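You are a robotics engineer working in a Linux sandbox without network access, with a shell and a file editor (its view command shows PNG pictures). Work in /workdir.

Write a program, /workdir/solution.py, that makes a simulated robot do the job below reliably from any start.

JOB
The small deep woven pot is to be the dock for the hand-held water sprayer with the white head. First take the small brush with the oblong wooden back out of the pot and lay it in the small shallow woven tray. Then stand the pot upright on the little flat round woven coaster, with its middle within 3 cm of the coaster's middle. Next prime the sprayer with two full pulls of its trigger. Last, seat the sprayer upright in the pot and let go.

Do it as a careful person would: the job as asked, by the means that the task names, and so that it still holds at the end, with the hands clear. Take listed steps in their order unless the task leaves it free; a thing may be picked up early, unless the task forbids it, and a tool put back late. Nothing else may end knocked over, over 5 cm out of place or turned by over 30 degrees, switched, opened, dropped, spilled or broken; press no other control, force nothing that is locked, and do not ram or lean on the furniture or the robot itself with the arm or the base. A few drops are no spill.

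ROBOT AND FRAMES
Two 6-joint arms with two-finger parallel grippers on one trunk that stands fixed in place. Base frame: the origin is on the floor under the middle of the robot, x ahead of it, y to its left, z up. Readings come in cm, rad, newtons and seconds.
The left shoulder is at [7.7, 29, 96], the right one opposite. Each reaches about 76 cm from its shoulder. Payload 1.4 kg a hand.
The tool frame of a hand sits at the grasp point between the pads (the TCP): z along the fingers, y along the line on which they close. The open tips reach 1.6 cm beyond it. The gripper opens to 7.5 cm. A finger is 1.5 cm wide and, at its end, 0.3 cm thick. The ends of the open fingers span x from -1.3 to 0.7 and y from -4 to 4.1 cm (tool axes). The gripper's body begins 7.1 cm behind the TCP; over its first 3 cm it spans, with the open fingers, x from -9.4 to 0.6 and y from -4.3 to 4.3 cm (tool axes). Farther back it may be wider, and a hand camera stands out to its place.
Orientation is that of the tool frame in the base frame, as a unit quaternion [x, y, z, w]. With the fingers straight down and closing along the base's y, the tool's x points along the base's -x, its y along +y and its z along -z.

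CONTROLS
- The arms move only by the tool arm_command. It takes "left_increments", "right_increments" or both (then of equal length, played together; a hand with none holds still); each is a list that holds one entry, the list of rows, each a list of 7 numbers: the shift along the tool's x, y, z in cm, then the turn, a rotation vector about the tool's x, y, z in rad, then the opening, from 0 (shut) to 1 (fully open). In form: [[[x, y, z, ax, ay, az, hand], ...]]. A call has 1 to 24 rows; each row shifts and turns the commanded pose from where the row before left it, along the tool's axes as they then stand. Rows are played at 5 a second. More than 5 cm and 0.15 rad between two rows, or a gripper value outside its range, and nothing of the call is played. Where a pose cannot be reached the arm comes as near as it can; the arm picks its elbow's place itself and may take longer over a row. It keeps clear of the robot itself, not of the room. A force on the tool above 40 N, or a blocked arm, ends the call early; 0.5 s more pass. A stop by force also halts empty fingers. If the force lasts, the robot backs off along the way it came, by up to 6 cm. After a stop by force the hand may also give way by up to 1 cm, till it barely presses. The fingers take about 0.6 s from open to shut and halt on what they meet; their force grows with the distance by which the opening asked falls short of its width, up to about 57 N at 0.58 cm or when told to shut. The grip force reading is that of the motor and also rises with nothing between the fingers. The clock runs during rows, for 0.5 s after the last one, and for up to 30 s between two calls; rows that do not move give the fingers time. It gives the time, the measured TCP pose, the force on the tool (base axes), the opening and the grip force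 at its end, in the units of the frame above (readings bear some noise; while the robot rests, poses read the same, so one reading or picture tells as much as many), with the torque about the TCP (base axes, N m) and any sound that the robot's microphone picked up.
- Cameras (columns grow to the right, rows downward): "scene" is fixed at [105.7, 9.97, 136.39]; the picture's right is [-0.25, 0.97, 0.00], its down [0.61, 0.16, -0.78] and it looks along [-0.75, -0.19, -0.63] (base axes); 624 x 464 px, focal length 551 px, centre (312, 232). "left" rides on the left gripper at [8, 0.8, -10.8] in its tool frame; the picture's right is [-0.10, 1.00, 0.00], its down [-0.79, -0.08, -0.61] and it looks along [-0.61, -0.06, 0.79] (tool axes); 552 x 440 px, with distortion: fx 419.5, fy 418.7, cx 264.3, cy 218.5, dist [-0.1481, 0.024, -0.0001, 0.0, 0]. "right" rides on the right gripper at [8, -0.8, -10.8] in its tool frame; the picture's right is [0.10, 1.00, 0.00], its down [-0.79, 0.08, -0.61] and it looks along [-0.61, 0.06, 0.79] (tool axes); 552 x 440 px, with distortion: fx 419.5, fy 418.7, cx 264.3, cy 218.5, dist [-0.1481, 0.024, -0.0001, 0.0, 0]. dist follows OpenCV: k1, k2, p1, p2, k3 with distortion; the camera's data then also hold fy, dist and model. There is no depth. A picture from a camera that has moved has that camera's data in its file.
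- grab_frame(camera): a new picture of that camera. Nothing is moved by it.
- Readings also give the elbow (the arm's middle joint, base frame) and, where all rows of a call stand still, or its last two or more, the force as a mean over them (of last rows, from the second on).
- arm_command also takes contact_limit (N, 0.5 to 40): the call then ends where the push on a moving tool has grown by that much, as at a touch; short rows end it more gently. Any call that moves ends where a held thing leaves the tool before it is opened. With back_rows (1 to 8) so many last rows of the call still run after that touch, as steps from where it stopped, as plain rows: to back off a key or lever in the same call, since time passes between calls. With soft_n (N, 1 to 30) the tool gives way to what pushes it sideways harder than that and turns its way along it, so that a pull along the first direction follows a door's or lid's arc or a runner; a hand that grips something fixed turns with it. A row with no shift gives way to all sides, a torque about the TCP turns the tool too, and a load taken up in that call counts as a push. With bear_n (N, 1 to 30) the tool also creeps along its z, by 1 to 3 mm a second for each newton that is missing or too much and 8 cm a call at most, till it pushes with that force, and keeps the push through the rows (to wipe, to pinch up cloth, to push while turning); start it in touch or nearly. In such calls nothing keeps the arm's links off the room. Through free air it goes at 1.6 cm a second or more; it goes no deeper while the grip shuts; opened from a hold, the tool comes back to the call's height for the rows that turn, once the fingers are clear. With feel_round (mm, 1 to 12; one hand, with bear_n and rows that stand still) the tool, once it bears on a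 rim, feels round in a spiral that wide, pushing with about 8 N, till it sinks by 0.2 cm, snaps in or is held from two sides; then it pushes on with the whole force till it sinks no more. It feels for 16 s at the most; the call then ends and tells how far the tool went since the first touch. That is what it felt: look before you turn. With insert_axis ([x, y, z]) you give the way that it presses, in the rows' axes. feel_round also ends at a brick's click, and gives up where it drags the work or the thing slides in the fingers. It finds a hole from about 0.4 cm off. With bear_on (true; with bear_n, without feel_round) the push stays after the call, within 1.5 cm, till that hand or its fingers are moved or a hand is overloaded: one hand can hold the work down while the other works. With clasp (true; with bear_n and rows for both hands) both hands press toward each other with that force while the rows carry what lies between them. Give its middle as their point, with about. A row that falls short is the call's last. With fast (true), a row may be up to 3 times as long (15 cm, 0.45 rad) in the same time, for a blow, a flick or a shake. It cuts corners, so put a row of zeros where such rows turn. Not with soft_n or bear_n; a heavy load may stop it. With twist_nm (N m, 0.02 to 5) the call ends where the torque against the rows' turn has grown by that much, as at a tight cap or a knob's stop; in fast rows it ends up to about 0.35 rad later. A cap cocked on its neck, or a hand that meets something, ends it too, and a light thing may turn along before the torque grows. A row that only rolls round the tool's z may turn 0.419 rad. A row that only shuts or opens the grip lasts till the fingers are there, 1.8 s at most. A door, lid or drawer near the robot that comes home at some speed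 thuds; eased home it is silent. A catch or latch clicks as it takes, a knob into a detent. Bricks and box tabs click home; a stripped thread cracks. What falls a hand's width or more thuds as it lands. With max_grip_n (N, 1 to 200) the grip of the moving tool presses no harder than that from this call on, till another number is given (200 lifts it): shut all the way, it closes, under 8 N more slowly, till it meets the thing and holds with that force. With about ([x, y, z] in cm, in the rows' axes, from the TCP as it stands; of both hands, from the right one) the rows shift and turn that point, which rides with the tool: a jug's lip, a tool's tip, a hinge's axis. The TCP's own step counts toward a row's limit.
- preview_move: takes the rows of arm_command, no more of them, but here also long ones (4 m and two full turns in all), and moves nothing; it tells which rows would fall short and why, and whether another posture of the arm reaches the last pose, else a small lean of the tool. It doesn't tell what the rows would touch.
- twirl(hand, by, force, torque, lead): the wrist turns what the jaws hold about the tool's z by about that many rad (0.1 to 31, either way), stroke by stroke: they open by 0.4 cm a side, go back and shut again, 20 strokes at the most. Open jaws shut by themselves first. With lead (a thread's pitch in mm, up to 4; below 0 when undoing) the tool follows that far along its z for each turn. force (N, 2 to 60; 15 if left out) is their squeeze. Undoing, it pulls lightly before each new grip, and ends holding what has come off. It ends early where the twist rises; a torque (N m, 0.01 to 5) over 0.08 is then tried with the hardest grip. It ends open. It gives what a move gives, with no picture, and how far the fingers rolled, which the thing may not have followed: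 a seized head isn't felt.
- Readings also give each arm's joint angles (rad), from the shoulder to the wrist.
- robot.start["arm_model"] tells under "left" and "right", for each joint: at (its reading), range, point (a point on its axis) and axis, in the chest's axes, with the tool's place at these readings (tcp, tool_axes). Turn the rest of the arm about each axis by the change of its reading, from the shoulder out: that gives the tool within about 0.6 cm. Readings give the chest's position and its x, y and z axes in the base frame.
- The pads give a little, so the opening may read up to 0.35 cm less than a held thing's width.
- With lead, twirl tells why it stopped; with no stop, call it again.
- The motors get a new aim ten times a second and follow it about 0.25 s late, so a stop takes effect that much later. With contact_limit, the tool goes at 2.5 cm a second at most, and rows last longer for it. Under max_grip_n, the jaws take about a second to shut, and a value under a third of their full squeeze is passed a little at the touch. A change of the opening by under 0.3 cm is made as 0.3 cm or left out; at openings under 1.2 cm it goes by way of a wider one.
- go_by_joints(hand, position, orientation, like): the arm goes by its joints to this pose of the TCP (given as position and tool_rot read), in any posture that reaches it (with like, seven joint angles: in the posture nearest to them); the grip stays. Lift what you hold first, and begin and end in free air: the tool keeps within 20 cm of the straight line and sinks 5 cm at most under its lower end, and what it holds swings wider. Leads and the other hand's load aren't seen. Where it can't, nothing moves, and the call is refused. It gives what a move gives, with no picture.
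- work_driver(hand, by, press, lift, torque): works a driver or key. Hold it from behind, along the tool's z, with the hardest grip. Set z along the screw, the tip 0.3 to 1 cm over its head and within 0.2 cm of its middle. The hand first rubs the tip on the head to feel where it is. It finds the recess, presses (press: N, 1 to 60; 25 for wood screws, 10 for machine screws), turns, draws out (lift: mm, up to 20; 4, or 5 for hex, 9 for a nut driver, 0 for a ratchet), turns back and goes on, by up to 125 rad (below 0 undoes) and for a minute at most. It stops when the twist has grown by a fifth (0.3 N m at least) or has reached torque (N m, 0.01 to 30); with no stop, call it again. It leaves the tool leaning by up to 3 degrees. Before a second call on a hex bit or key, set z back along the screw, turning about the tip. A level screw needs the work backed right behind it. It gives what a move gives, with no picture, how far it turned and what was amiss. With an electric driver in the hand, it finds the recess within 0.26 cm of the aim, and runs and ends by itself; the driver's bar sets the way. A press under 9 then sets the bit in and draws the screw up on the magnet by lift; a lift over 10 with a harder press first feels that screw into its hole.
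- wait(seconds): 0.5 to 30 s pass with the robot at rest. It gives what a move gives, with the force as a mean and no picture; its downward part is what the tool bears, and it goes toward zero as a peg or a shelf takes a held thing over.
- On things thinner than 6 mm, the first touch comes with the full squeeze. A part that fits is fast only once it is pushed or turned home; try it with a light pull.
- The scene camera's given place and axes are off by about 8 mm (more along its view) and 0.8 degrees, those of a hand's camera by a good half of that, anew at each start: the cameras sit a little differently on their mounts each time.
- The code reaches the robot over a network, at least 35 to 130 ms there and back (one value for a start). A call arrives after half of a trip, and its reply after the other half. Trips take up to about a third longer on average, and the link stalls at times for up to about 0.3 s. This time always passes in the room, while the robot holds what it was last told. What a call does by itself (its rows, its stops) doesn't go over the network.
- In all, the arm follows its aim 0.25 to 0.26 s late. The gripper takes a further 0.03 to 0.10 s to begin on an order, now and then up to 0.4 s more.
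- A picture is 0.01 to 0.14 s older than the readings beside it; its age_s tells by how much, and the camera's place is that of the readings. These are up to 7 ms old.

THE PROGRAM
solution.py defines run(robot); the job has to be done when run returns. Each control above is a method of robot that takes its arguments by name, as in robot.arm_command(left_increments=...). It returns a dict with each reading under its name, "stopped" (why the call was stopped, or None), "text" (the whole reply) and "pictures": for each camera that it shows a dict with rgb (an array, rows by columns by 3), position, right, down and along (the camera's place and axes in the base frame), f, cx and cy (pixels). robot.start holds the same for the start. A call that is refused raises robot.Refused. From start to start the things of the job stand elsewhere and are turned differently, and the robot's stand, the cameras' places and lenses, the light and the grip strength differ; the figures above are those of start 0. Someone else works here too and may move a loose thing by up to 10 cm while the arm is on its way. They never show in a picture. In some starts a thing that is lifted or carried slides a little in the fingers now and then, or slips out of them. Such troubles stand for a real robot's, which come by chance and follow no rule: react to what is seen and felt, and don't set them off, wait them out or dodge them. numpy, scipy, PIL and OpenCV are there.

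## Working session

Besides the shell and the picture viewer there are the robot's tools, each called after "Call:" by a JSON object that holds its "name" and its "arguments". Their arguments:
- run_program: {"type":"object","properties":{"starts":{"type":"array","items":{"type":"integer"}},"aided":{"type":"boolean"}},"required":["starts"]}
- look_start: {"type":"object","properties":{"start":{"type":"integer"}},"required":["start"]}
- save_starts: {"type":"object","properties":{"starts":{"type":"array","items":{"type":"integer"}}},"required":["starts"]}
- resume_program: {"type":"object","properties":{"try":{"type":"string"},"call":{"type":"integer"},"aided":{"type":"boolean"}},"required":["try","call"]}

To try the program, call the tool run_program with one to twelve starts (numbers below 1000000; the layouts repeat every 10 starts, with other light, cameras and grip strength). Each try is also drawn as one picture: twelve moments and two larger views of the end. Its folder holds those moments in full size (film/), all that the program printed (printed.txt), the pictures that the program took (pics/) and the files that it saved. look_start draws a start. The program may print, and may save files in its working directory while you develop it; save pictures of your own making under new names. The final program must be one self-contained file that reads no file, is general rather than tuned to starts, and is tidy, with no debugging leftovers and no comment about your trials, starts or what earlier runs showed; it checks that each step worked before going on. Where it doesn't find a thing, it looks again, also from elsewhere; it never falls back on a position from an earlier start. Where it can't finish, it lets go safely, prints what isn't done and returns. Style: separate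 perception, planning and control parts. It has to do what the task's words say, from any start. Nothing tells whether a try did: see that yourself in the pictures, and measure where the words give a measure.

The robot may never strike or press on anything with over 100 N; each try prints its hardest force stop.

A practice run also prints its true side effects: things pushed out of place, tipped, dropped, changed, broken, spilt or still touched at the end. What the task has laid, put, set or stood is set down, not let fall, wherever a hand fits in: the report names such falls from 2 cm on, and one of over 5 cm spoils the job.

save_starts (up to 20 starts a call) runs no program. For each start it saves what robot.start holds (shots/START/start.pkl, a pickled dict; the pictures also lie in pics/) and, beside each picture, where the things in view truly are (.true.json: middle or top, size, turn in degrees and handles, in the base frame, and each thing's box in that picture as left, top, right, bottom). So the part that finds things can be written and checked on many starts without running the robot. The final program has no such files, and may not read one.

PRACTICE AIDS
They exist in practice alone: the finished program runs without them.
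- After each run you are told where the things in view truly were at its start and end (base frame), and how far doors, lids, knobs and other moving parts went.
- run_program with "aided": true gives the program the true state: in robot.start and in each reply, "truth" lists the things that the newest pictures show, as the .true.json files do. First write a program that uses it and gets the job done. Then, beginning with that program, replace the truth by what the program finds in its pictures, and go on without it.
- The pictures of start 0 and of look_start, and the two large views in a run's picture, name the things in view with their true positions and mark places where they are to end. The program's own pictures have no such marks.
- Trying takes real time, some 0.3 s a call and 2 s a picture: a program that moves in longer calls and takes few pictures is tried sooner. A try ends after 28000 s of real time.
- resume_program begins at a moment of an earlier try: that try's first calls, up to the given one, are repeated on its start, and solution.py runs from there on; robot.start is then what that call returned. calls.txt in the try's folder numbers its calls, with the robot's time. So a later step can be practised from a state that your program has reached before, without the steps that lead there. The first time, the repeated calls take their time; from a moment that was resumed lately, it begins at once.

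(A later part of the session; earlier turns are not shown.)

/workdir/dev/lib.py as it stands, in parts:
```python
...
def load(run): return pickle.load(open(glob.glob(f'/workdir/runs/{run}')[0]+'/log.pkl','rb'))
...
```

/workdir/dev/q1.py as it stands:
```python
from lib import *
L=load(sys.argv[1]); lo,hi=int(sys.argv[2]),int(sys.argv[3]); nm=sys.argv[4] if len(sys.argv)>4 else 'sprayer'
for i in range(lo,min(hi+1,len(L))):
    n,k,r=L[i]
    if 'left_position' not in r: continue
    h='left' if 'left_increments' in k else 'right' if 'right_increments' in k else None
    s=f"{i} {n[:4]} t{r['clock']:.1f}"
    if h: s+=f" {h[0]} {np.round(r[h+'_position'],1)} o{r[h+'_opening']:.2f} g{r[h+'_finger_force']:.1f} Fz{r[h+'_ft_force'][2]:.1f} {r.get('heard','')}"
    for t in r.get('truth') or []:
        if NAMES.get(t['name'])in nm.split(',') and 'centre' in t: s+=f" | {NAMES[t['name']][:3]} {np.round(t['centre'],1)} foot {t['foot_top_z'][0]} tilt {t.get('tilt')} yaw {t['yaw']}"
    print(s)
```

```bash
cd /workdir/dev; python hz.py 011 2>&1 | cut -c1-150 | tail -70; python rp.py 011_start125 -v -t -r 10,56 2>&1 | cut -c1-230 | tail -60
```

```text
011_start119 180 calls 
   104 sprayer in hand [ 2.1 -1.8 -0.7] tilt 0->16 o2.5 foot 71.9 
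   110 sprayer moved [-1.4 -1.6 -0.1] since 109 tilt 10->8 yaw -83.0->-85.0 hand 11 
   111 sprayer moved [-1.3 -2.1  0. ] since 110 tilt 8->6 yaw -85.0->-88.0 hand 11 
   112 sprayer moved [-1.5 -2.4  0. ] since 111 tilt 6->6 yaw -88.0->-89.0 hand 11 
   117 sprayer moved [-3.5 -7.2 -0.2] since 113 tilt 6->3 yaw -89.0->-101.0 hand 10 
   126 sprayer moved [-0.4 -6.3  0.3] since 125 tilt 5->14 yaw -103.0->-98.0 hand 8 
   128 sprayer moved [-0.7 -0.8  0. ] since 127 tilt 14->14 yaw -98.0->-93.0 hand 9 
   132 sprayer moved [0.3 1.6 0. ] since 129 tilt 15->18 yaw -93.0->-91.0 hand 8 
   137 sprayer moved [-0.5 -1.4  0. ] since 133 tilt 19->14 yaw -91.0->-92.0 hand 8 
   140 sprayer moved [-2.   1.  -0.5] since 138 tilt 14->0 yaw -92.0->-100.0 hand 24
011_start120 127 calls
011_start121 130 calls
011_start122 127 calls
011_start123 227 calls 
   16 stopped in row 4 (right hand): the held thing left the tool; the comma 
   16 brush (was held) moved [-0.1  0.2 -2. ] since 15 tilt 1->0 yaw -90.0->-84.0 hand 9 
   38 stopped in row 5 (right hand): the held thing left the tool; the comma 
   38 brush (was held) moved [ 0.3  0.7 -1.9] since 37 tilt 1->0 yaw -84.0->-72.0 hand 10 
   94 pot (was held) moved [-0.2 -0.8  0.8] since 93 tilt 1->10 yaw -98.0->-97.0 hand 7 
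   176 stopped in row 6 (right hand): the arm was blocked; the commanded pose
011_start124 127 calls
011_start125 71 calls 
   15 brush in hand [ 1.  -0.   1.6] tilt 0->0 o3.48 foot 73.0 
   16 stopped in row 5 (left hand): the held thing left the tool; the comman 
   16 brush (was held) moved [ 0.3 -0.5 -0.6] since 15 tilt 0->78 yaw -90.0->-80.0 hand 9
011_start126 156 calls 
   52 stopped in row 5 (right hand): the held thing left the tool; the comma 
   52 pot (was held) moved [ 3.2  0.9 -2.2] since 51 tilt 4->3 yaw -79.0->-83.0 hand 8
011_start127 127 calls 
   54 pot in hand [1.4 0.3 0.1] tilt 2->3 o0.6 foot 72.6 
   58 pot in hand [-1.3 -0.3 -0. ] tilt 3->4 o0.6 foot 73.8
011_start128 189 calls 
   51 pot (was held) moved [-0.3 -0.5  1. ] since 50 tilt 1->13 yaw -94.0->-94.0 hand 6 
   138 sprayer in hand [ 5.6  0.3 -0.1] tilt 1->15 o2.13 foot 74.2 
   146 sprayer (was held) moved [-0.9 -1.7 -0.5] since 145 tilt 14->0 yaw -117.0->-117.0 hand 15
011_start129 151 calls 
   87 sprayer moved [0.2 1.1 0.2] since 86 tilt 0->5 yaw -92.0->-100.0 hand 7
011_start130 191 calls 
   52 pot (was held) moved [ 0.1 -0.8  1.2] since 51 tilt 1->11 yaw -97.0->-98.0 hand 6 
   77 pot (was held) moved [-0.1 -0.6  1.2] since 76 tilt 1->12 yaw -108.0->-106.0 hand 6
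     10l: tra 39/0.89, pot 28/0.93, bru 36/1.00 || tra(-0.4,0.0) pot(0.1,-0.2) bru(0.1,-0.2,-1d)
        left in pot: [0.3 1.5 8.2] az -91 tilt 30 roll -0
        left in brush: [ 1.5 -0.1  7.8] az -180 tilt 30 roll 0
 11 l reach/settle n2 at[46.8 17.  78.1] m[ 0.1 -0.1  0. ] 1d o6.00 F[0 1 2]   
     12l: tra 24/0.89, pot 26/0.93, bru 31/1.00 || tra(-0.4,0.0) pot(0.1,-0.2) bru(0.1,-0.2,-1d)
        left in pot: [0.2 0.6 6. ] az -91 tilt 30 roll -0
        left in brush: [ 0.7 -0.1  5.6] az 180 tilt 30 roll -0
 13 l reach/settle n5 at[46.8 16.3 75. ] m[ 0.1 -0.   0.1] 0d o6.00 F[-1  1  1]   
 14 l pick/set_opening n2 at[46.6 16.4 74.7] m[-0.2  0.1 -0.3] 0d o3.50 F[-3  0  2]   
 15 l pick/take_weight n4 at[46.6 16.4 77.2] m[-0.6  0.1 -1.2] 2d o3.48 F[ 0  1 -3]   
 16 l move/put n5 at[46.6 15.4 83.2] m[0.2 0.  0.4] 1d o0.00 F[0 1 1] stopped in row 5 (left hand): the held thing left the tool; the commanded pose is now the measured one  
Trying to lay the brush in the tray: the brush has slipped
 17 l still_holds/set_opening n4 at[46.6 15.4 83.2] m[0. 0. 0.] 0d o0.00 F[0 1 0]   
 18 l still_holds/set_opening n4 at[46.6 15.4 83.2] m[-0.  0.  0.] 0d o0.00 F[ 1  0 -1]   
 19 l still_holds/set_opening n4 at[46.6 15.4 83.2] m[0. 0. 0.] 0d o0.00 F[1 1 0]   
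 20 l release/set_opening n4 at[46.6 15.4 83.2] m[0. 0. 0.] 0d o6.00 F[1 0 0]   
 21 l release/leave n4 at[46.4 16.  85.6] m[-0.3 -0.1 -0.9] 1d o6.00 F[-1 -1 -2]   
 22 l release/leave n4 at[46.6 16.7 88.5] m[ 0.  0. -0.] 0d o6.00 F[-1  0 -2]   
 23 l release/leave n3 at[46.4 17.5 91.2] m[-0.1  0.2  0.1] 0d o6.00 F[-2 -1 -3]   
 24 l release/leave n1 at[46.6 17.5 92. ] m[ 0.1 -0.2  0.4] 1d o6.00 F[ 0 -1 -1]   
     25s: tra 59/0.98, pot 59/0.98, coa 37/1.00, spr 123/0.88, bru 23/0.82 26l: tra 51/0.88, pot 17/1.00 27r: tra 42/1.00, pot 36/0.69, coa 49/0.82, spr 53/0.90, bru XX 9/0.45 || tra(-0.5,-0.3) pot(-0.2,0.2) coa(0.1,-0.9) spr(0.2,
        left in pot: [-0.2  1.4 19.8] az -91 tilt 31 roll -0
 28 l watch/go n18 at[31.1 33.7 97.5] m[ 0.5 -0.   0.3] 1d o6.00 F[4 2 2]   
 29 l watch/go n1 at[30.1 34.3 97.3] m[-0.2  0.   0. ] 0d o6.00 F[3 1 2]   
     30s: pot 49/1.00, coa 37/1.00, spr 122/0.88, bru 24/0.75 31l: tra XX 19/0.59, pot 36/0.60, coa 22/0.79, spr 46/0.92, bru 21/0.62 32r: tra 42/1.00, pot 39/0.74, coa 54/0.90, spr 73/0.91, bru XX 11/0.55 || tra(-0.5,-0.3) pot(-0
     33s: pot 50/1.00, coa 37/1.00, spr 121/0.87, bru XX 25/0.42 34l: tra XX 18/0.55, pot 38/0.63, coa 23/0.82, spr 46/0.94, bru 47/0.78 35r: tra 41/1.00, pot 43/0.81, coa 47/0.78, spr 71/0.88, bru XX 12/0.92 || tra(-0.5,-0.3) pot
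 36 l reach/go n18 at[46.3 20.5 88.4] m[-0.4  0.2  0.2] 0d o6.00 F[2 1 1]   
 37 l reach/go n4 at[48.3 15.8 84.3] m[ 0.1  0.1 -0. ] 0d o6.00 F[-4  3  2]   
 38 l reach/set_opening n2 at[48.3 15.8 84.4] m[ 0. -0.  0.] 0d o6.00 F[-4  1  1]   
     39s: tra 60/1.00, pot 60/1.00, coa 38/1.00, bru XX 30/0.50, spr 123/0.88, bru 24/0.63 40l: tra 26/0.96, pot 34/1.00, coa 50/1.00, bru XX 18/0.41, bru 30/0.79 || tra(-0.5,-0.3) pot(-0.0,0.0) coa(0.3,-0.9) bru(-1.6,-1.8,-33d,t-
        left in pot: [ 1.3 -0.1 12.3] az -65 tilt 17 roll -1
        left in brush: [-8.8  1.4  6.8] az -30 tilt 67 roll 67
Trying to lay the brush in the tray: the brush is not where it was
 41 l let_go/leave n2 at[48.1 15.4 84.5] m[ 0.1 -0.1 -0.9] 1d o6.00 F[2 1 0]   
     42s: tra 59/0.98, pot 55/0.98, coa 38/1.00, bru 25/0.74, spr 123/0.88 || tra(-0.4,-0.3) pot(-0.1,0.0) coa(0.3,-0.9) bru(-1.5,-1.8,-34d,t-9) spr(0.5,-0.7,-1d)
 43 l reach/go n18 at[48.9 17.7 86.7] m[-0.1 -0.1  1. ] 1d o6.00 F[-12   2  -2]   
 44 l reach/go n10 at[52.2 19.6 81.4] m[-0.  -0.1  0.1] 0d o6.00 F[-9  0  0]   
 45 l reach/set_opening n2 at[52.2 19.6 81.4] m[0. 0. 0.] 0d o6.00 F[-6  0  0]   
     46s: tra 30/0.94, pot 45/0.96, coa XX 12/1.00, bru 25/0.74, spr 121/0.87 47l: pot 27/1.00, coa 19/1.00, bru 29/0.72 || tra(-0.7,-0.6) pot(-0.2,-0.4) coa(-0.0,-1.3) bru(-2.2,-0.5,-14d,t-14) spr(0.4,-1.1,-1d)
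        left in pot: [4.8 3.3 9.4] az -127 tilt 7 roll 1
        left in brush: [-3.5  0.5 10. ] az -32 tilt 58 roll -24
 48 l reach/settle n3 at[50.6 18.9 79.7] m[0.5 0.3 0.1] 1d o6.00 F[-11   3   0]   
 49 l reach/settle n1 at[50.4 18.8 79.6] m[0.4 0.1 0.1] 1d o6.03 F[-2  0  1]   
     50l: pot 28/1.00, bru XX 27/0.52 || pot(-0.1,-0.4)
        left in pot: [3.4 2.7 7.7] az 131 tilt 14 roll 12
     51s: tra 30/1.00, pot 39/0.97, coa 25/0.96, bru 25/1.00, spr 121/0.87 52l: pot 28/1.00, bru XX 26/0.49 || tra(-0.7,-0.6) pot(-0.1,-0.4) coa(0.0,-1.2) bru(-2.0,-0.3,-14d,t-14) spr(0.4,-1.1,-1d)
        left in pot: [3.4 2.7 7.7] az 131 tilt 14 roll 12
Trying to lay the brush in the tray: the brush is not where it was
 53 l let_go/leave n4 at[51.6 19.9 80.4] m[-0.9 -0.2 -1.4] 3d o6.00 F[-2  0  0]   
     54s: tra 28/1.00, pot 41/0.98, bru 28/1.00, spr 122/0.88, coa XX 0/0.00 || tra(-0.7,-0.6) pot(0.1,-0.3) bru(-1.8,-0.2,-14d,t-16) spr(0.4,-1.1,-1d)
Trying to lay the brush in the tray: no hand can take the brush
     55s: tra 28/1.00, pot 41/0.98, bru 28/1.00, spr 122/0.88, coa XX 0/0.00 || tra(-0.6,-0.6) pot(0.1,-0.3) bru(-1.8,-0.1,-14d,t-16) spr(0.4,-1.1,-1d)
Trying to lay the brush in the tray: no hand can take the brush
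     56s: tra 28/1.00, pot 41/0.98, bru 28/1.00, spr 121/0.87, coa XX 0/0.00 || tra(-0.6,-0.5) pot(0.1,-0.3) bru(-1.8,-0.1,-15d,t-17) spr(0.5,-1.1,-1d)
Trying to lay the brush in the tray: no hand can take the brush
```

```bash
cd /workdir/dev; python q1.py 011_start125 14 27 brush | tail -14; cat pv.py; python pv.py 011_start125 25 27 31 34 40 47 2>&1 | tail -3
```

```text
14 arm_ t24.1 l [46.6 16.4 74.7] o3.50 g54.6 Fz2.4  | bru [46.9 16.5 74.1] foot 72.4 tilt 0 yaw -91.0
15 arm_ t25.5 l [46.6 16.4 77.2] o3.48 g54.5 Fz-2.7  | bru [46.8 16.5 74.7] foot 73.0 tilt 0 yaw -90.0
16 arm_ t28.1 l [46.6 15.4 83.2] o0.00 g38.2 Fz0.6  | bru [47.1 16.  74.1] foot 72.0 tilt 78 yaw -80.0
17 arm_ t29.5 l [46.6 15.4 83.2] o0.00 g38.6 Fz0.5  | bru [47.1 16.  74.1] foot 72.0 tilt 78 yaw -80.0
18 arm_ t30.9 l [46.6 15.4 83.2] o0.00 g38.7 Fz-0.6  | bru [47.1 16.  74.1] foot 72.0 tilt 78 yaw -80.0
19 arm_ t32.4 l [46.6 15.4 83.2] o0.00 g38.5 Fz0.3  | bru [47.1 16.  74.1] foot 72.0 tilt 78 yaw -80.0
20 arm_ t34.2 l [46.6 15.4 83.2] o6.00 g0.1 Fz0.3  | bru [47.1 16.  74.1] foot 72.0 tilt 78 yaw -80.0
21 arm_ t35.6 l [46.4 16.  85.6] o6.00 g0.1 Fz-1.7  | bru [47.1 16.  74.1] foot 72.0 tilt 78 yaw -80.0
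22 arm_ t37.0 l [46.6 16.7 88.5] o6.00 g0.0 Fz-2.5  | bru [47.1 16.  74.1] foot 72.0 tilt 78 yaw -80.0
23 arm_ t38.2 l [46.4 17.5 91.2] o6.00 g0.0 Fz-3.2  | bru [47.1 16.  74.1] foot 72.0 tilt 78 yaw -80.0
24 arm_ t39.0 l [46.6 17.5 92. ] o6.00 g0.0 Fz-1.2  | bru [47.1 16.  74.1] foot 72.0 tilt 78 yaw -80.0
"""pv.py RUN call[:cam][:x0,y0,x1,y1] ... -> view/a.png"""
from lib import *
L=pickle.load(open(glob.glob(f'/workdir/runs/{sys.argv[1]}*')[0]+'/log.pkl','rb')); ims=[]
for a in sys.argv[2:]:
    a=a.split(':'); P=L[int(a[0])][2]['pictures']
    cam=a[1] if len(a)>1 and a[1] else list(P)[0]
    im=cv2.imdecode(P[cam]['rgb'],1)
    if len(a)>2: x0,y0,x1,y1=map(int,a[2].split(',')); im=cv2.resize(im[y0:y1,x0:x1],None,fx=552/(x1-x0),fy=552/(x1-x0),interpolation=cv2.INTER_CUBIC)
    cv2.putText(im,a[0]+' '+cam,(5,18),0,.6,(255,255,0),2); ims.append(im)
mont(ims,'../view/a.png',3)
```

View /workdir/view/a.png

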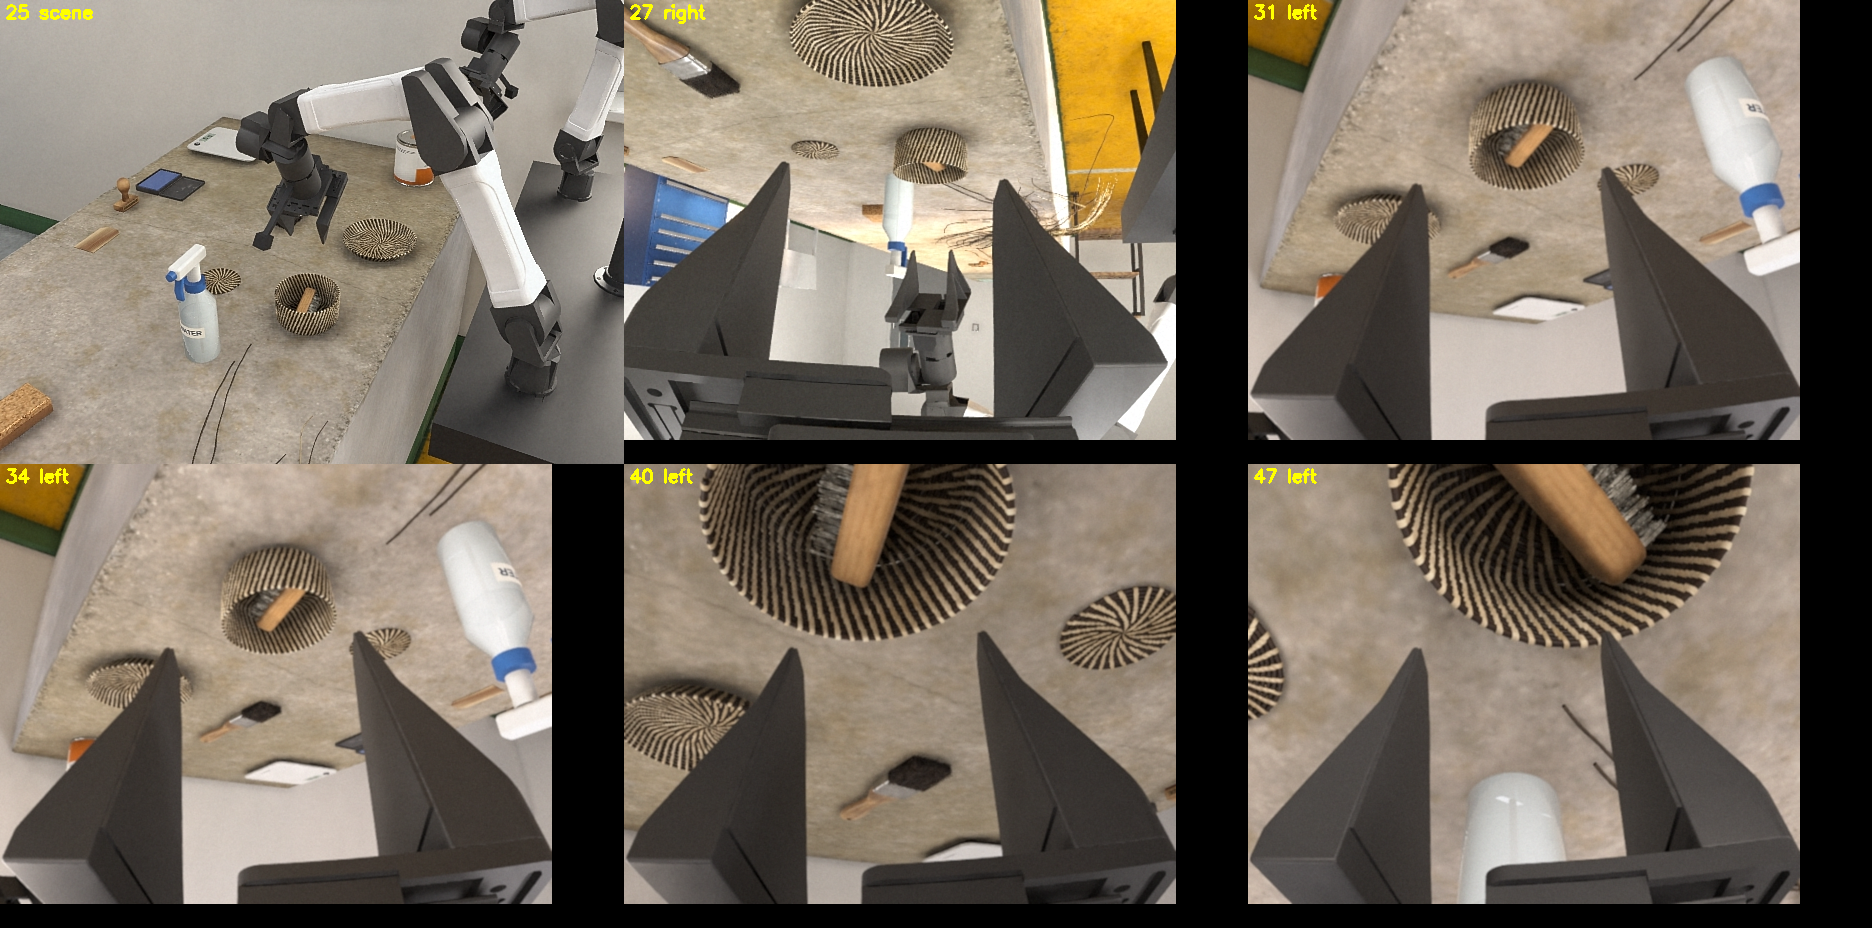

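```bash
cd /workdir/dev; python q1.py 011_start119 101 141 | tail -42; python rp.py 011_start119 -v -t -r 100,128 2>&1 | cut -c1-200 | tail -42
```

```text
102 arm_ t149.9 r [58.6 17.4 88.4] o6.53 g0.0 Fz2.7  | spr [59.4 17.2 79.8] foot 72.0 tilt 0 yaw -79.0
103 arm_ t151.1 r [58.6 17.5 88.4] o3.62 g52.5 Fz2.4  | spr [59.3 17.2 79.8] foot 72.0 tilt 0 yaw -79.0
104 arm_ t153.1 r [58.6 17.6 91.2] o2.50 g49.7 Fz-1.0  | spr [60.6 15.8 80.5] foot 71.9 tilt 16 yaw -78.0
105 arm_ t154.9 r [58.6 17.5 91.1] o2.42 g53.1 Fz0.2  | spr [60.6 15.9 80.4] foot 71.9 tilt 15 yaw -79.0
106 arm_ t156.7 r [58.6 17.5 90.8] o2.42 g53.4 Fz0.7  | spr [60.6 16.  80.3] foot 71.8 tilt 15 yaw -79.0
107 arm_ t157.7 r [58.7 17.6 90.8] o2.42 g53.0 Fz1.2  | spr [60.9 16.2 80.3] foot 71.7 tilt 14 yaw -80.0
108 arm_ t158.9 r [58.8 17.5 90.8] o2.40 g53.5 Fz0.7  | spr [60.9 16.2 80.3] foot 71.7 tilt 14 yaw -80.0
109 arm_ t160.5 r [58.7 17.6 90.7] o6.53 g0.2 Fz-0.7  | spr [61.6 15.8 80.2] foot 71.9 tilt 10 yaw -83.0
110 arm_ t161.9 r [57.2 15.3 90.5] o6.53 g0.0 Fz-1.5  | spr [60.2 14.2 80.1] foot 71.9 tilt 8 yaw -85.0
111 arm_ t163.1 r [56.  12.9 90.4] o6.53 g0.1 Fz-2.3  | spr [58.9 12.1 80.1] foot 72.0 tilt 6 yaw -88.0
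112 arm_ t164.4 r [54.7 10.4 90.4] o6.53 g0.1 Fz-5.1  | spr [57.4  9.7 80.1] foot 72.0 tilt 6 yaw -89.0
113 arm_ t165.2 r [54.2  9.6 90.3] o6.53 g0.0 Fz-6.1  | spr [57.   8.9 80.1] foot 71.9 tilt 6 yaw -89.0
117 arm_ t170.1 r [50.8  1.9 89.6] o6.53 g0.1 Fz-0.8  | spr [53.5  1.7 79.9] foot 71.9 tilt 3 yaw -101.0
118 arm_ t171.1 r [50.8  1.9 89.6] o6.53 g0.0 Fz-1.5  | spr [53.5  1.7 79.9] foot 71.9 tilt 3 yaw -101.0
119 arm_ t172.3 r [50.9  1.6 89.4] o6.50 g0.0 Fz4.9  | spr [53.5  1.6 79.9] foot 71.9 tilt 3 yaw -102.0
120 arm_ t173.3 r [51.2  1.6 89.4] o6.50 g0.1 Fz5.7  | spr [53.7  1.6 80. ] foot 71.9 tilt 4 yaw -103.0
123 arm_ t177.2 r [51.4  1.6 89.4] o6.53 g0.0 Fz7.3  | spr [53.8  1.6 80. ] foot 71.9 tilt 5 yaw -103.0
125 arm_ t179.4 l [30.6 34.5 96.8] o7.50 g0.0 Fz-1.4  | spr [53.8  1.6 80. ] foot 71.9 tilt 5 yaw -103.0
126 arm_ t181.6 r [52.2 -7.  88.3] o6.55 g0.8 Fz7.4  | spr [53.4 -4.7 80.3] foot 71.8 tilt 14 yaw -98.0
127 arm_ t182.6 r [52.3 -7.1 88.3] o6.55 g1.5 Fz8.0  | spr [53.4 -4.7 80.3] foot 71.8 tilt 14 yaw -98.0
128 arm_ t183.6 r [51.5 -7.8 88.4] o6.55 g1.3 Fz10.0  | spr [52.7 -5.5 80.3] foot 71.7 tilt 14 yaw -93.0
129 arm_ t184.3 r [51.8 -7.4 88.4] o6.55 g1.5 Fz12.6  | spr [53.  -5.4 80.3] foot 71.7 tilt 15 yaw -93.0
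132 arm_ t188.1 r [52.4 -4.  88.5] o6.55 g1.0 Fz10.5  | spr [53.3 -3.8 80.3] foot 71.6 tilt 18 yaw -91.0
133 arm_ t189.0 r [52.6 -3.7 88.5] o6.55 g1.8 Fz11.8  | spr [53.4 -3.6 80.3] foot 71.5 tilt 19 yaw -91.0
137 arm_ t193.6 r [51.6 -6.6 88.3] o6.55 g2.0 Fz10.0  | spr [52.9 -5.  80.3] foot 71.9 tilt 14 yaw -92.0
138 arm_ t194.6 r [51.2 -7.3 88.1] o6.55 g1.4 Fz14.3  | spr [52.7 -5.4 80.3] foot 71.7 tilt 14 yaw -92.0
140 arm_ t199.3 r [ 46.6 -27.6  85.1] o6.53 g0.0 Fz-2.3  | spr [50.7 -4.4 79.8] foot 72.0 tilt 0 yaw -100.0
141 arm_ t203.1 r [ 30.9 -34.6  97. ] o6.53 g0.1 Fz1.9  | spr [50.7 -4.4 79.8] foot 72.0 tilt 0 yaw -100.0
100 r reach/settle n2 at[57.1 14.8 88.3] m[0.  0.1 0. ] 0d o6.53 F[-1 -1  4]   
     101r: spr 63/0.76 || spr(-0.2,-0.2,-1d)
        right in sprayer: [-2.6  2.2 14.8] az -40 tilt 90 roll -0
102 r reach/settle n4 at[58.6 17.4 88.4] m[-0.  -0.   0.1] 1d o6.53 F[-6 -6  3]   
103 r pick/set_opening n2 at[58.6 17.5 88.4] m[0. 0. 0.] 0d o3.62 F[-3 -3  2]   
104 r pick/take_weight n7 at[58.6 17.6 91.2] m[-0.2 -0.1 -5.1] 7d o2.50 F[ 8  1 -1]   
Trying to seat the sprayer in the pot: the sprayer has slipped
105 r still_holds/set_opening n4 at[58.6 17.5 91.1] m[ 0. -0. -0.] 0d o2.42 F[3 2 0]   
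106 r set_aside/touch_down n6 at[58.6 17.5 90.8] m[-0.   0.1  1.6] 1d o2.42 F[-4 -4  1]   
107 r set_aside/touch_down n2 at[58.7 17.6 90.8] m[0.1 0.1 0.5] 1d o2.42 F[-6 -5  1]   
108 r set_aside/touch_down n3 at[58.8 17.5 90.8] m[0.5 0.3 2.1] 4d o2.40 F[-1 -1  1]   
109 r release/set_opening n4 at[58.7 17.6 90.7] m[-0.1  0.1 -0.1] 0d o6.53 F[ 1  0 -1]   
110 r release/leave n4 at[57.2 15.3 90.5] m[-0.2  0.2 -0.9] 1d o6.53 F[ 2  3 -2]   
111 r release/leave n3 at[56.  12.9 90.4] m[ 0.   0.1 -0.1] 0d o6.53 F[ 6  5 -2]   
112 r release/leave n3 at[54.7 10.4 90.4] m[-0. -0. -0.] 0d o6.53 F[ 3  3 -5]   
113 r release/leave n1 at[54.2  9.6 90.3] m[-0. -0. -0.] 0d o6.53 F[ 8  6 -6]   
     114s: tra 60/1.00, pot 59/0.98, bru 60/1.00, spr 107/0.85, coa XX 0/0.00 115l: tra XX 12/0.60, pot XX 15/0.25, bru 27/1.00, spr 137/0.93, coa XX 0/0.00 116r: spr 40/0.66 || tra(-0.7,-0.0) pot(-0.
        right in sprayer: [ 0.4  1.8 17.4] az -25 tilt 93 roll 1
117 r reach/go n6 at[50.8  1.9 89.6] m[0.1 0.5 1.9] 4d o6.53 F[ 3  4 -1]   
118 r reach/set_opening n2 at[50.8  1.9 89.6] m[ 0.  0. -0.] 0d o6.53 F[ 3  3 -2]   
119 r reach/settle n3 at[50.9  1.6 89.4] m[0.3 0.3 3.2] 6d o6.50 F[-3  0  5]   
120 r reach/settle n2 at[51.2  1.6 89.4] m[0.4 0.1 1.4] 3d o6.50 F[-4 -1  6]   
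     121s: tra 60/1.00, pot 59/0.98, bru 60/1.00, spr XX 0/0.00, spr 105/0.93, coa XX 0/0.00 122r: spr XX 0/0.00, spr 24/0.71 || tra(-0.7,-0.0) pot(-0.1,-0.4) bru(-0.4,0.3,-1d) spr(0.3,-0.1,-2d,t-4) J
        right in sprayer: [-0.8  2.3 16.4] az -20 tilt 92 roll -2
Trying to seat the sprayer in the pot: the sprayer is not where it was
123 r let_go/leave n2 at[51.4  1.6 89.4] m[ 0.5 -0.2  1.4] 3d o6.53 F[-1  0  7]   
     124s: tra 60/1.00, pot 59/0.98, bru 60/1.00, spr 86/0.72, coa XX 0/0.00 || tra(-0.7,0.0) pot(-0.1,-0.4) bru(-0.4,0.3,-1d) spr(0.2,-0.2,-3d,t-5)
125 l watch/go n4 at[30.6 34.5 96.8] m[-0.2 -0.1 -0. ] 0d o7.50 F[-1 -2 -1]   
126 r reach/go n7 at[52.2 -7.  88.3] m[0.7 0.2 0.4] 6d o6.55 F[2 5 7]   
127 r reach/set_opening n2 at[52.3 -7.1 88.3] m[ 0.  -0.1 -0. ] 0d o6.55 F[1 4 8]   
128 r reach/settle n2 at[51.5 -7.8 88.4] m[ 0.6 -0.6  1. ] 3d o6.55 F[ 2  2 10]   
```

```bash
cd /workdir/dev; python q1.py 011_start128 135 149 | tail -15; python q1.py 011_start128 49 56 pot | tail; python q1.py 011_start130 50 56 pot | tail;  python q1.py 011_start130 75 80 pot | tail; python q1.py 011_start126 49 54 pot | tail; python q1.py 011_start123 92 97 pot | tail; python q1.py 011_start123 172 184 | tail -13
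```

```text
135 arm_ t187.9 r [58.6 19.2 88.4] o6.51 g0.0 Fz2.2  | spr [59.8 18.9 79.8] foot 72.0 tilt 0 yaw -89.0
136 arm_ t189.1 r [58.6 19.2 88.4] o3.57 g57.9 Fz1.3  | spr [59.8 19.  79.8] foot 72.0 tilt 0 yaw -89.0
137 arm_ t191.4 r [58.7 19.1 90.3] o3.57 g57.7 Fz-8.8  | spr [59.6 18.8 81.3] foot 73.4 tilt 1 yaw -89.0
138 arm_ t193.5 r [59.  18.5 97.2] o2.13 g57.5 Fz-4.3  | spr [59.7 18.5 82.6] foot 74.2 tilt 15 yaw -117.0
139 arm_ t195.4 r [59.  18.5 97.2] o2.13 g58.2 Fz-4.3  | spr [59.7 18.5 82.6] foot 74.2 tilt 15 yaw -117.0
140 arm_ t197.5 r [58.9 18.3 96.6] o2.13 g57.7 Fz-0.4  | spr [59.6 18.3 82.2] foot 73.8 tilt 15 yaw -117.0
141 arm_ t198.5 r [58.9 18.2 96.2] o2.13 g58.1 Fz-0.7  | spr [59.7 18.3 81.7] foot 73.3 tilt 15 yaw -117.0
142 arm_ t199.6 r [58.9 18.3 95.1] o2.13 g57.9 Fz-0.5  | spr [59.6 18.2 80.7] foot 72.3 tilt 16 yaw -117.0
143 arm_ t200.6 r [59.  18.3 94.8] o2.13 g57.9 Fz-1.1  | spr [59.7 18.3 80.3] foot 71.9 tilt 15 yaw -117.0
144 arm_ t201.6 r [59.  18.3 94.7] o2.13 g57.9 Fz0.2  | spr [59.9 18.4 80.3] foot 71.9 tilt 14 yaw -117.0
145 arm_ t202.9 r [58.9 18.4 94.6] o2.13 g58.0 Fz-1.2  | spr [59.9 18.4 80.3] foot 71.9 tilt 14 yaw -117.0
146 arm_ t204.5 r [58.9 18.4 94.6] o6.51 g0.1 Fz-0.7  | spr [59.  16.7 79.8] foot 72.0 tilt 0 yaw -117.0
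147 arm_ t206.0 r [57.4 16.1 94.6] o6.51 g0.1 Fz-0.8  | spr [59.  16.7 79.8] foot 72.0 tilt 0 yaw -117.0
148 arm_ t207.2 r [55.8 13.6 94.4] o6.51 g0.1 Fz-1.5  | spr [59.  16.7 79.8] foot 72.0 tilt 0 yaw -117.0
149 arm_ t208.4 r [54.5 11.5 94.5] o6.51 g0.1 Fz-2.8  | spr [59.  16.7 79.8] foot 72.0 tilt 0 yaw -117.0
49 arm_ t66.6 l [43.  -2.  76.4] o4.41 g0.1 Fz2.6  | pot [47.   1.9 75. ] foot 72.0 tilt 0 yaw -90.0
50 arm_ t67.8 l [43.1 -2.  76.5] o0.54 g57.6 Fz3.2  | pot [47.2  1.4 75. ] foot 72.0 tilt 1 yaw -94.0
51 arm_ t69.2 l [43.  -2.1 78.8] o0.90 g1.8 Fz-2.9  | pot [46.9  0.9 76. ] foot 71.3 tilt 13 yaw -94.0
52 arm_ t70.7 l [42.9 -2.1 78.8] o0.48 g58.1 Fz-2.8  | pot [47.2  1.2 77. ] foot 73.7 tilt 3 yaw -96.0
53 arm_ t72.5 l [43.  -2.1 78.4] o0.48 g58.4 Fz1.9  | pot [47.3  1.1 76.6] foot 73.3 tilt 3 yaw -96.0
54 arm_ t73.7 l [42.7 -2.  77.4] o0.48 g58.0 Fz0.8  | pot [47.   1.3 75.6] foot 72.3 tilt 3 yaw -96.0
55 arm_ t74.8 l [42.8 -2.1 77. ] o0.48 g57.0 Fz4.5  | pot [47.1  1.2 75.2] foot 71.9 tilt 3 yaw -96.0
56 arm_ t75.8 l [43.  -2.1 76.8] o0.48 g58.2 Fz6.6  | pot [47.2  1.1 75.2] foot 71.9 tilt 3 yaw -96.0
50 arm_ t66.1 r [42.6 -9.  76.2] o4.41 g0.1 Fz3.6  | pot [39.2 -4.  75. ] foot 72.0 tilt 0 yaw -90.0
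51 arm_ t67.3 r [42.9 -8.6 76.5] o0.53 g56.6 Fz3.3  | pot [40.  -3.3 75.1] foot 72.0 tilt 1 yaw -97.0
52 arm_ t68.7 r [42.6 -8.9 78.9] o0.84 g1.8 Fz-3.6  | pot [40.1 -4.1 76.3] foot 71.8 tilt 11 yaw -98.0
53 arm_ t70.1 r [42.7 -8.9 78.9] o0.49 g57.3 Fz-2.3  | pot [40.  -3.8 76.9] foot 73.3 tilt 5 yaw -98.0
54 arm_ t71.7 r [42.4 -9.  78. ] o0.49 g57.2 Fz2.2  | pot [39.8 -3.9 76.1] foot 72.5 tilt 5 yaw -98.0
55 arm_ t72.6 r [42.5 -9.  77.3] o0.49 g57.0 Fz2.8  | pot [39.9 -3.9 75.4] foot 71.8 tilt 5 yaw -98.0
56 arm_ t73.6 r [42.7 -8.8 77.2] o0.49 g56.5 Fz6.0  | pot [40.1 -3.6 75.3] foot 71.8 tilt 4 yaw -98.0
75 arm_ t92.9 r [44.  -8.3 76.2] o4.38 g0.1 Fz3.6  | pot [40.3 -3.7 75. ] foot 72.0 tilt 0 yaw -98.0
76 arm_ t94.1 r [44.2 -8.  76.5] o0.45 g57.5 Fz2.4  | pot [41.3 -2.8 75. ] foot 72.0 tilt 1 yaw -108.0
77 arm_ t95.5 r [44.1 -8.1 78.8] o0.77 g1.8 Fz-3.1  | pot [41.2 -3.4 76.2] foot 71.5 tilt 12 yaw -106.0
78 arm_ t96.9 r [44.1 -8.2 78.8] o0.42 g57.3 Fz-3.6  | pot [41.2 -3.  77. ] foot 73.7 tilt 3 yaw -108.0
79 arm_ t98.5 r [44.  -8.2 78.2] o0.42 g56.4 Fz1.1  | pot [41.1 -3.1 76.5] foot 73.2 tilt 3 yaw -108.0
80 arm_ t99.4 r [43.9 -8.3 77.4] o0.42 g57.7 Fz1.3  | pot [41.  -3.1 75.6] foot 72.3 tilt 3 yaw -108.0
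49 arm_ t67.7 r [51.8 -3.1 80.4] o0.64 g50.4 Fz-4.3  | pot [54.9 -8.7 76.8] foot 73.5 tilt 4 yaw -85.0
50 arm_ t69.4 r [56.2 -2.3 81.1] o0.64 g50.1 Fz2.2  | pot [59.4 -7.4 77.5] foot 74.0 tilt 5 yaw -82.0
51 arm_ t71.0 r [61.4 -1.6 81. ] o0.64 g49.9 Fz3.3  | pot [64.8 -6.6 77.4] foot 74.0 tilt 4 yaw -79.0
52 arm_ t73.2 r [66.8 -0.8 81.5] o0.00 g38.5 Fz-0.1  | pot [68.  -5.7 75.2] foot 71.9 tilt 3 yaw -83.0
53 arm_ t74.5 r [66.8 -0.8 81.4] o0.00 g38.5 Fz-0.8  | pot [68.  -5.7 75.2] foot 71.9 tilt 3 yaw -83.0
54 arm_ t76.0 r [66.8 -0.8 81.4] o0.00 g38.3 Fz-0.7  | pot [68.  -5.7 75.2] foot 71.9 tilt 3 yaw -83.0
92 arm_ t123.5 r [ 49.8 -12.9  78.8] o4.43 g0.0 Fz2.3  | pot [47.9 -8.6 75. ] foot 72.0 tilt 0 yaw -91.0
93 arm_ t125.0 r [ 50.  -12.6  79. ] o0.53 g50.4 Fz2.5  | pot [48.8 -7.9 75. ] foot 72.0 tilt 1 yaw -98.0
94 arm_ t126.4 r [ 49.8 -12.8  81.3] o0.81 g0.3 Fz-4.1  | pot [48.6 -8.7 75.8] foot 71.4 tilt 10 yaw -97.0
95 arm_ t127.8 r [ 49.8 -12.8  81.2] o0.43 g50.9 Fz-3.4  | pot [48.9 -8.2 76.5] foot 73.2 tilt 3 yaw -101.0
96 arm_ t129.2 r [ 50.1 -12.8  80.9] o0.43 g50.9 Fz1.7  | pot [49.2 -8.1 76.3] foot 73.0 tilt 3 yaw -101.0
97 arm_ t130.2 r [ 49.9 -12.9  80. ] o0.43 g51.6 Fz2.0  | pot [49.  -8.2 75.4] foot 72.0 tilt 3 yaw -101.0
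173 arm_ t232.8 r [58.9  7.6 89.3] o6.48 g0.0 Fz3.9  | spr [60.9  7.6 79.8] foot 72.0 tilt 0 yaw -89.0
174 arm_ t234.0 r [58.9  7.7 89.4] o3.56 g50.9 Fz2.3  | spr [60.9  7.5 79.8] foot 72.0 tilt 0 yaw -89.0
175 arm_ t236.0 r [58.9  7.6 91.4] o3.56 g50.7 Fz-6.1  | spr [60.8  7.5 81.4] foot 73.6 tilt 1 yaw -89.0
176 arm_ t238.5 r [59.   6.8 95.7] o3.56 g51.3 Fz-1.3  | spr [60.   6.6 85.9] foot 77.8 tilt 5 yaw -90.0
177 arm_ t240.4 r [58.9  6.8 93.7] o3.56 g50.9 Fz0.2  | spr [59.7  6.5 84. ] foot 75.8 tilt 7 yaw -90.0
178 arm_ t241.4 r [58.9  6.8 92.8] o3.56 g51.3 Fz-1.4  | spr [59.7  6.5 83.1] foot 74.8 tilt 7 yaw -90.0
179 arm_ t242.4 r [58.9  6.8 92.2] o3.56 g50.6 Fz1.0  | spr [59.7  6.5 82.5] foot 74.3 tilt 7 yaw -90.0
180 arm_ t243.4 r [58.8  6.8 91.2] o3.56 g50.6 Fz-0.3  | spr [59.6  6.4 81.6] foot 73.3 tilt 7 yaw -90.0
181 arm_ t244.4 r [58.9  6.7 90.4] o3.56 g50.9 Fz-0.7  | spr [59.6  6.4 80.7] foot 72.4 tilt 7 yaw -90.0
182 arm_ t245.4 r [59.   6.8 89.9] o3.56 g50.9 Fz1.4  | spr [59.8  6.4 80.2] foot 71.9 tilt 7 yaw -90.0
183 arm_ t246.4 r [59.2  6.9 89.8] o3.56 g51.1 Fz0.5  | spr [60.2  6.5 80.1] foot 71.8 tilt 6 yaw -90.0
184 arm_ t247.2 r [59.3  6.8 89.8] o3.56 g51.1 Fz-2.3  | spr [60.2  6.5 80.1] foot 71.8 tilt 6 yaw -90.0
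```

```bash
cd /workdir/dev; python pv.py 011_start119 114 115 116 122 131 136 2>&1 | tail -3
```

```text
(no output)
```

View /workdir/view/a.png

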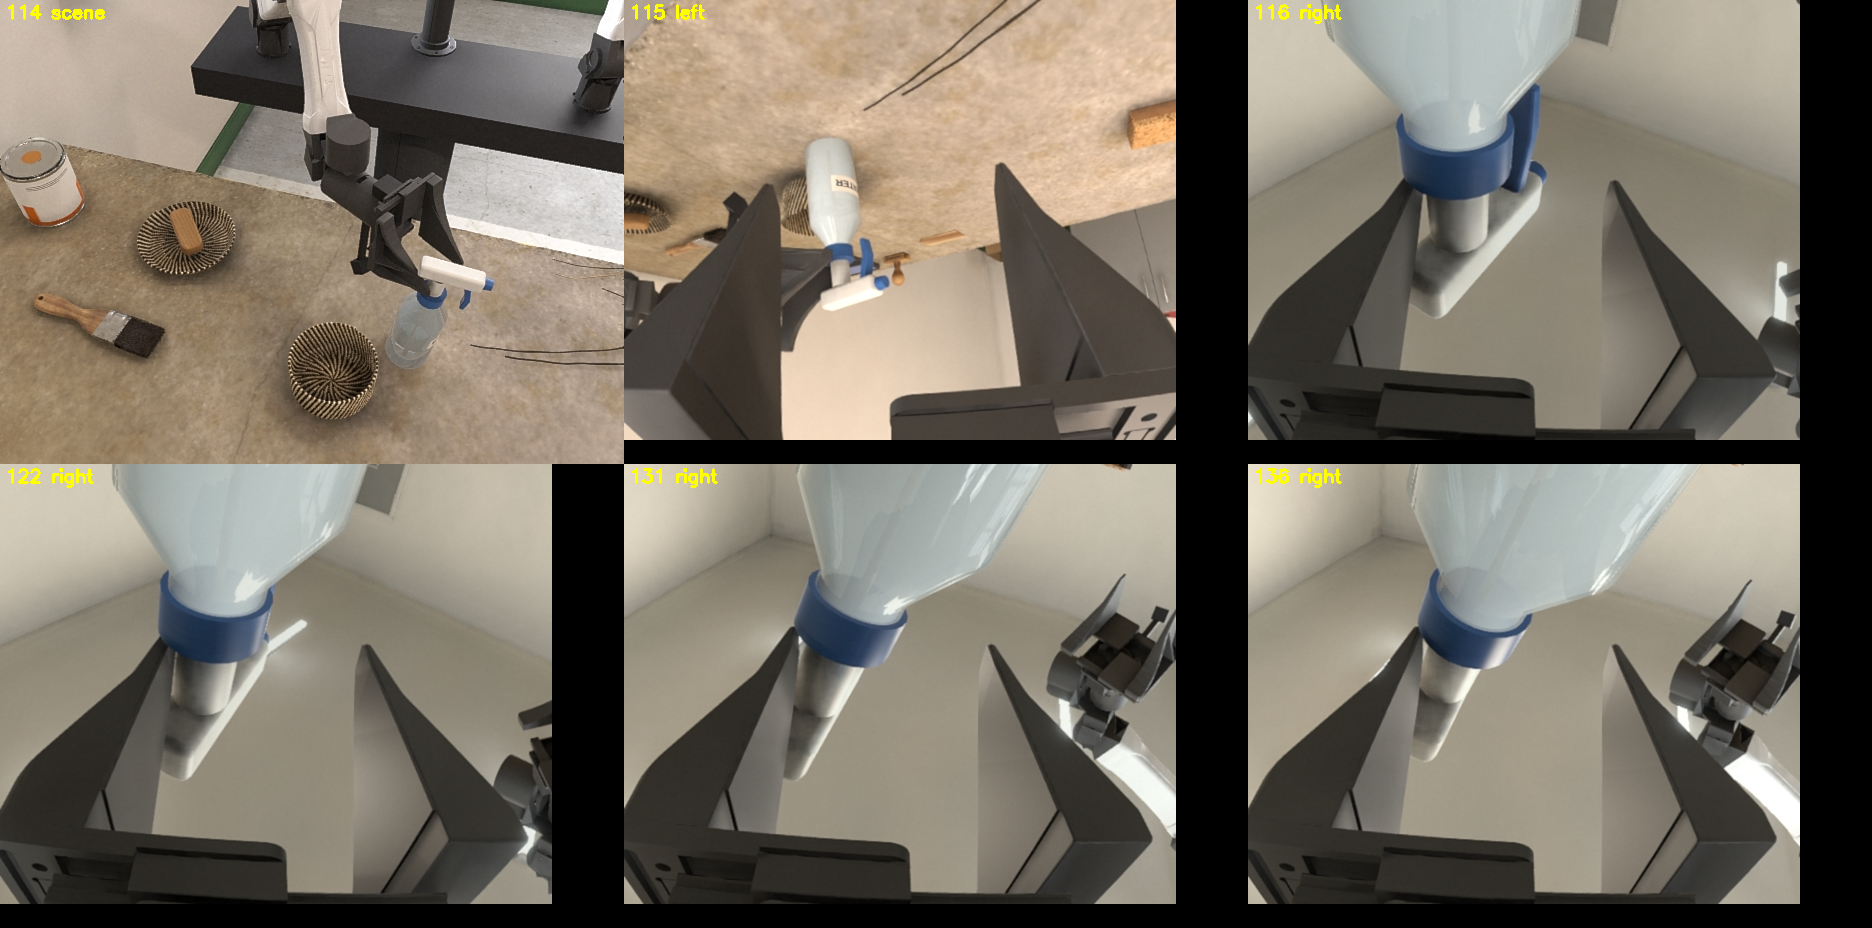

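```bash
cd /workdir/dev; python rp.py 011_start123 -v -t -r 170,178 2>&1 | cut -c1-200 | tail -12; cat ld2.py; python ld2.py 011_start123 174 177 2>&1 | tail; python - <<'E' 2>&1 | tail -20
from lib import *
L=load('011_start123')
for i in (175,176): print(np.round(L[i][1]['right_increments'][0],2)); print(L[i][2]['right_joint angles'])
print(L[176][2]['text'][-600:])
E
```

```text
     170r: spr 46/0.85 || spr(-1.1,-0.2,-2d)
        right in sprayer: [-4.9  2.2 15.6] az -29 tilt 90 roll -0
171 r reach/settle n2 at[57.2  4.9 89.4] m[-0.  0.  0.] 0d o6.48 F[-3 -3  2]   
     172r: spr 48/0.79 || spr(-1.1,-0.2,-2d)
        right in sprayer: [-3.1  1.7 14.9] az -29 tilt 90 roll 0
173 r reach/settle n5 at[58.9  7.6 89.3] m[ 0.1 -0.1 -0. ] 0d o6.48 F[-8 -4  4]   
174 r pick/set_opening n2 at[58.9  7.7 89.4] m[0.1 0.  0. ] 0d o3.56 F[-4 -2  2]   
175 r pick/take_weight n7 at[58.9  7.6 91.4] m[-0.2 -0.1 -5. ] 7d o3.56 F[ 5  2 -6]   
176 r move/put n6 at[59.   6.8 95.7] m[-1.3  0.2 -2.9] 6d o3.56 F[ 0  0 -1] stopped in row 6 (right hand): the arm was blocked; the commanded pose is now the measured one  
Trying to seat the sprayer in the pot: the right arm was stopped in row 6 (right hand): the arm was blocked; the commanded pose is now the measured one
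177 r set_aside/touch_down n5 at[58.9  6.8 93.7] m[ 0.   0.  -0.2] 1d o3.56 F[0 0 0]   
178 r set_aside/touch_down n2 at[58.9  6.8 92.8] m[-0.  -0.  -0.2] 0d o3.56 F[ 0  0 -1]   
"""joint-wise command lead: ld2.py RUN lo hi"""
from lib import *
L=load(sys.argv[1]); w=World(unpack(L[0][2])); cmd={h:tcp(L[0][2],h) for h in HANDS}
print(w.arms['right'].limits.T, w.arms['right'].links, w.arms['right'].wrist)
for i,(n,k,r) in enumerate(L):
    if n!='arm_command' or 'refused' in r: continue
    h='left' if 'left_increments' in k else 'right'
    for row in k[h+'_increments'][0]: cmd[h]=cmd[h]@nudge(np.array(row[:6]))
    m=tcp(r,h); a=w.arms[h]
    if int(sys.argv[2])<=i<=int(sys.argv[3]):
        q=a.posture(m)[0]; print(i,h[0],np.round(m[:3,3],1),'q',np.round(q/DEG,1),'lead',np.round((a.posture(cmd[h])[0]-q)/DEG,1),np.round((cmd[h]-m)[2,3],1),'STOP' if r['stopped'] else '')
    if r['stopped'] or 'out of reach' in r['text']: cmd[h]=m
[[-1.6  -1.54  0.24 -1.54 -1.54 -2.06]
 [ 1.6   2.06  3.05  1.54  1.54  2.06]] [26.4  25.22  7.4 ] [ -4.39  -0.   -16.63]
174 r [58.9  7.7 89.4] q [ 27.8  59.2  89.8 -64.7 -32.   -2.9] lead [ 0.2  0.9 -0.6  0.5  0.4 -0.1] -0.8 
175 r [58.9  7.6 91.4] q [ 27.8  55.8  90.6 -61.8 -31.7  -3.1] lead [ 0.1 -2.4 -0.7 -2.9  0.2 -0. ] 4.3 
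176 r [59.   6.8 95.7] q [ 27.2  47.1  91.  -48.9 -31.5  -3. ] lead [-0.5 -2.9 -1.8 -6.8  0.6  0. ] 7.2 STOP
177 r [58.9  6.8 93.7] q [ 27.2  48.9  91.2 -49.3 -31.6  -3. ] lead [ 0.  -0.1  0.4 -1.   0.1 -0.2] 0.2 
 [-1.64 -0.21  0.19 -0.    0.   -0.    0.  ]
 [-1.08 -0.19  0.22  0.   -0.01 -0.    0.  ]
 [-1.07 -0.2   0.22  0.   -0.01 -0.    0.  ]
 [-1.76 -0.25  0.25  0.   -0.   -0.    0.  ]
 [ 0.21 -1.33 -0.7   0.03  0.   -0.    0.  ]]
[0.475, 0.82, 0.0, 1.588, -0.852, 1.021, -0.052]
: [0.19, 27.7, 121.09]
right_position: [58.96, 6.79, 95.68]
right_tool_rot: [-0.363, 0.602, 0.33, 0.63]
right_ft_force: [0.0, 0.3, -1.3]
right_torque: [0.0, -0.03, 0.03]
right_opening: 3.56
right_finger_force: 51.3
right_joint angles: [0.475, 0.82, 0.0, 1.588, -0.852, 1.021, -0.052]
right_elbow: [24.91, -20.19, 114.0]
right joints allow a turn about the tool's z of: [2.094, -1.92]
chest position: [0.0, 0.02, 96.01]
chest axes: [[1.0, 0.0, -0.0001], [0.0, 1.0, 0.0], [0.0001, 0.0, 1.0]]
stops so far: 1
stopped in row 6 (right hand): the arm was blocked; the commanded pose is now the measured one
```

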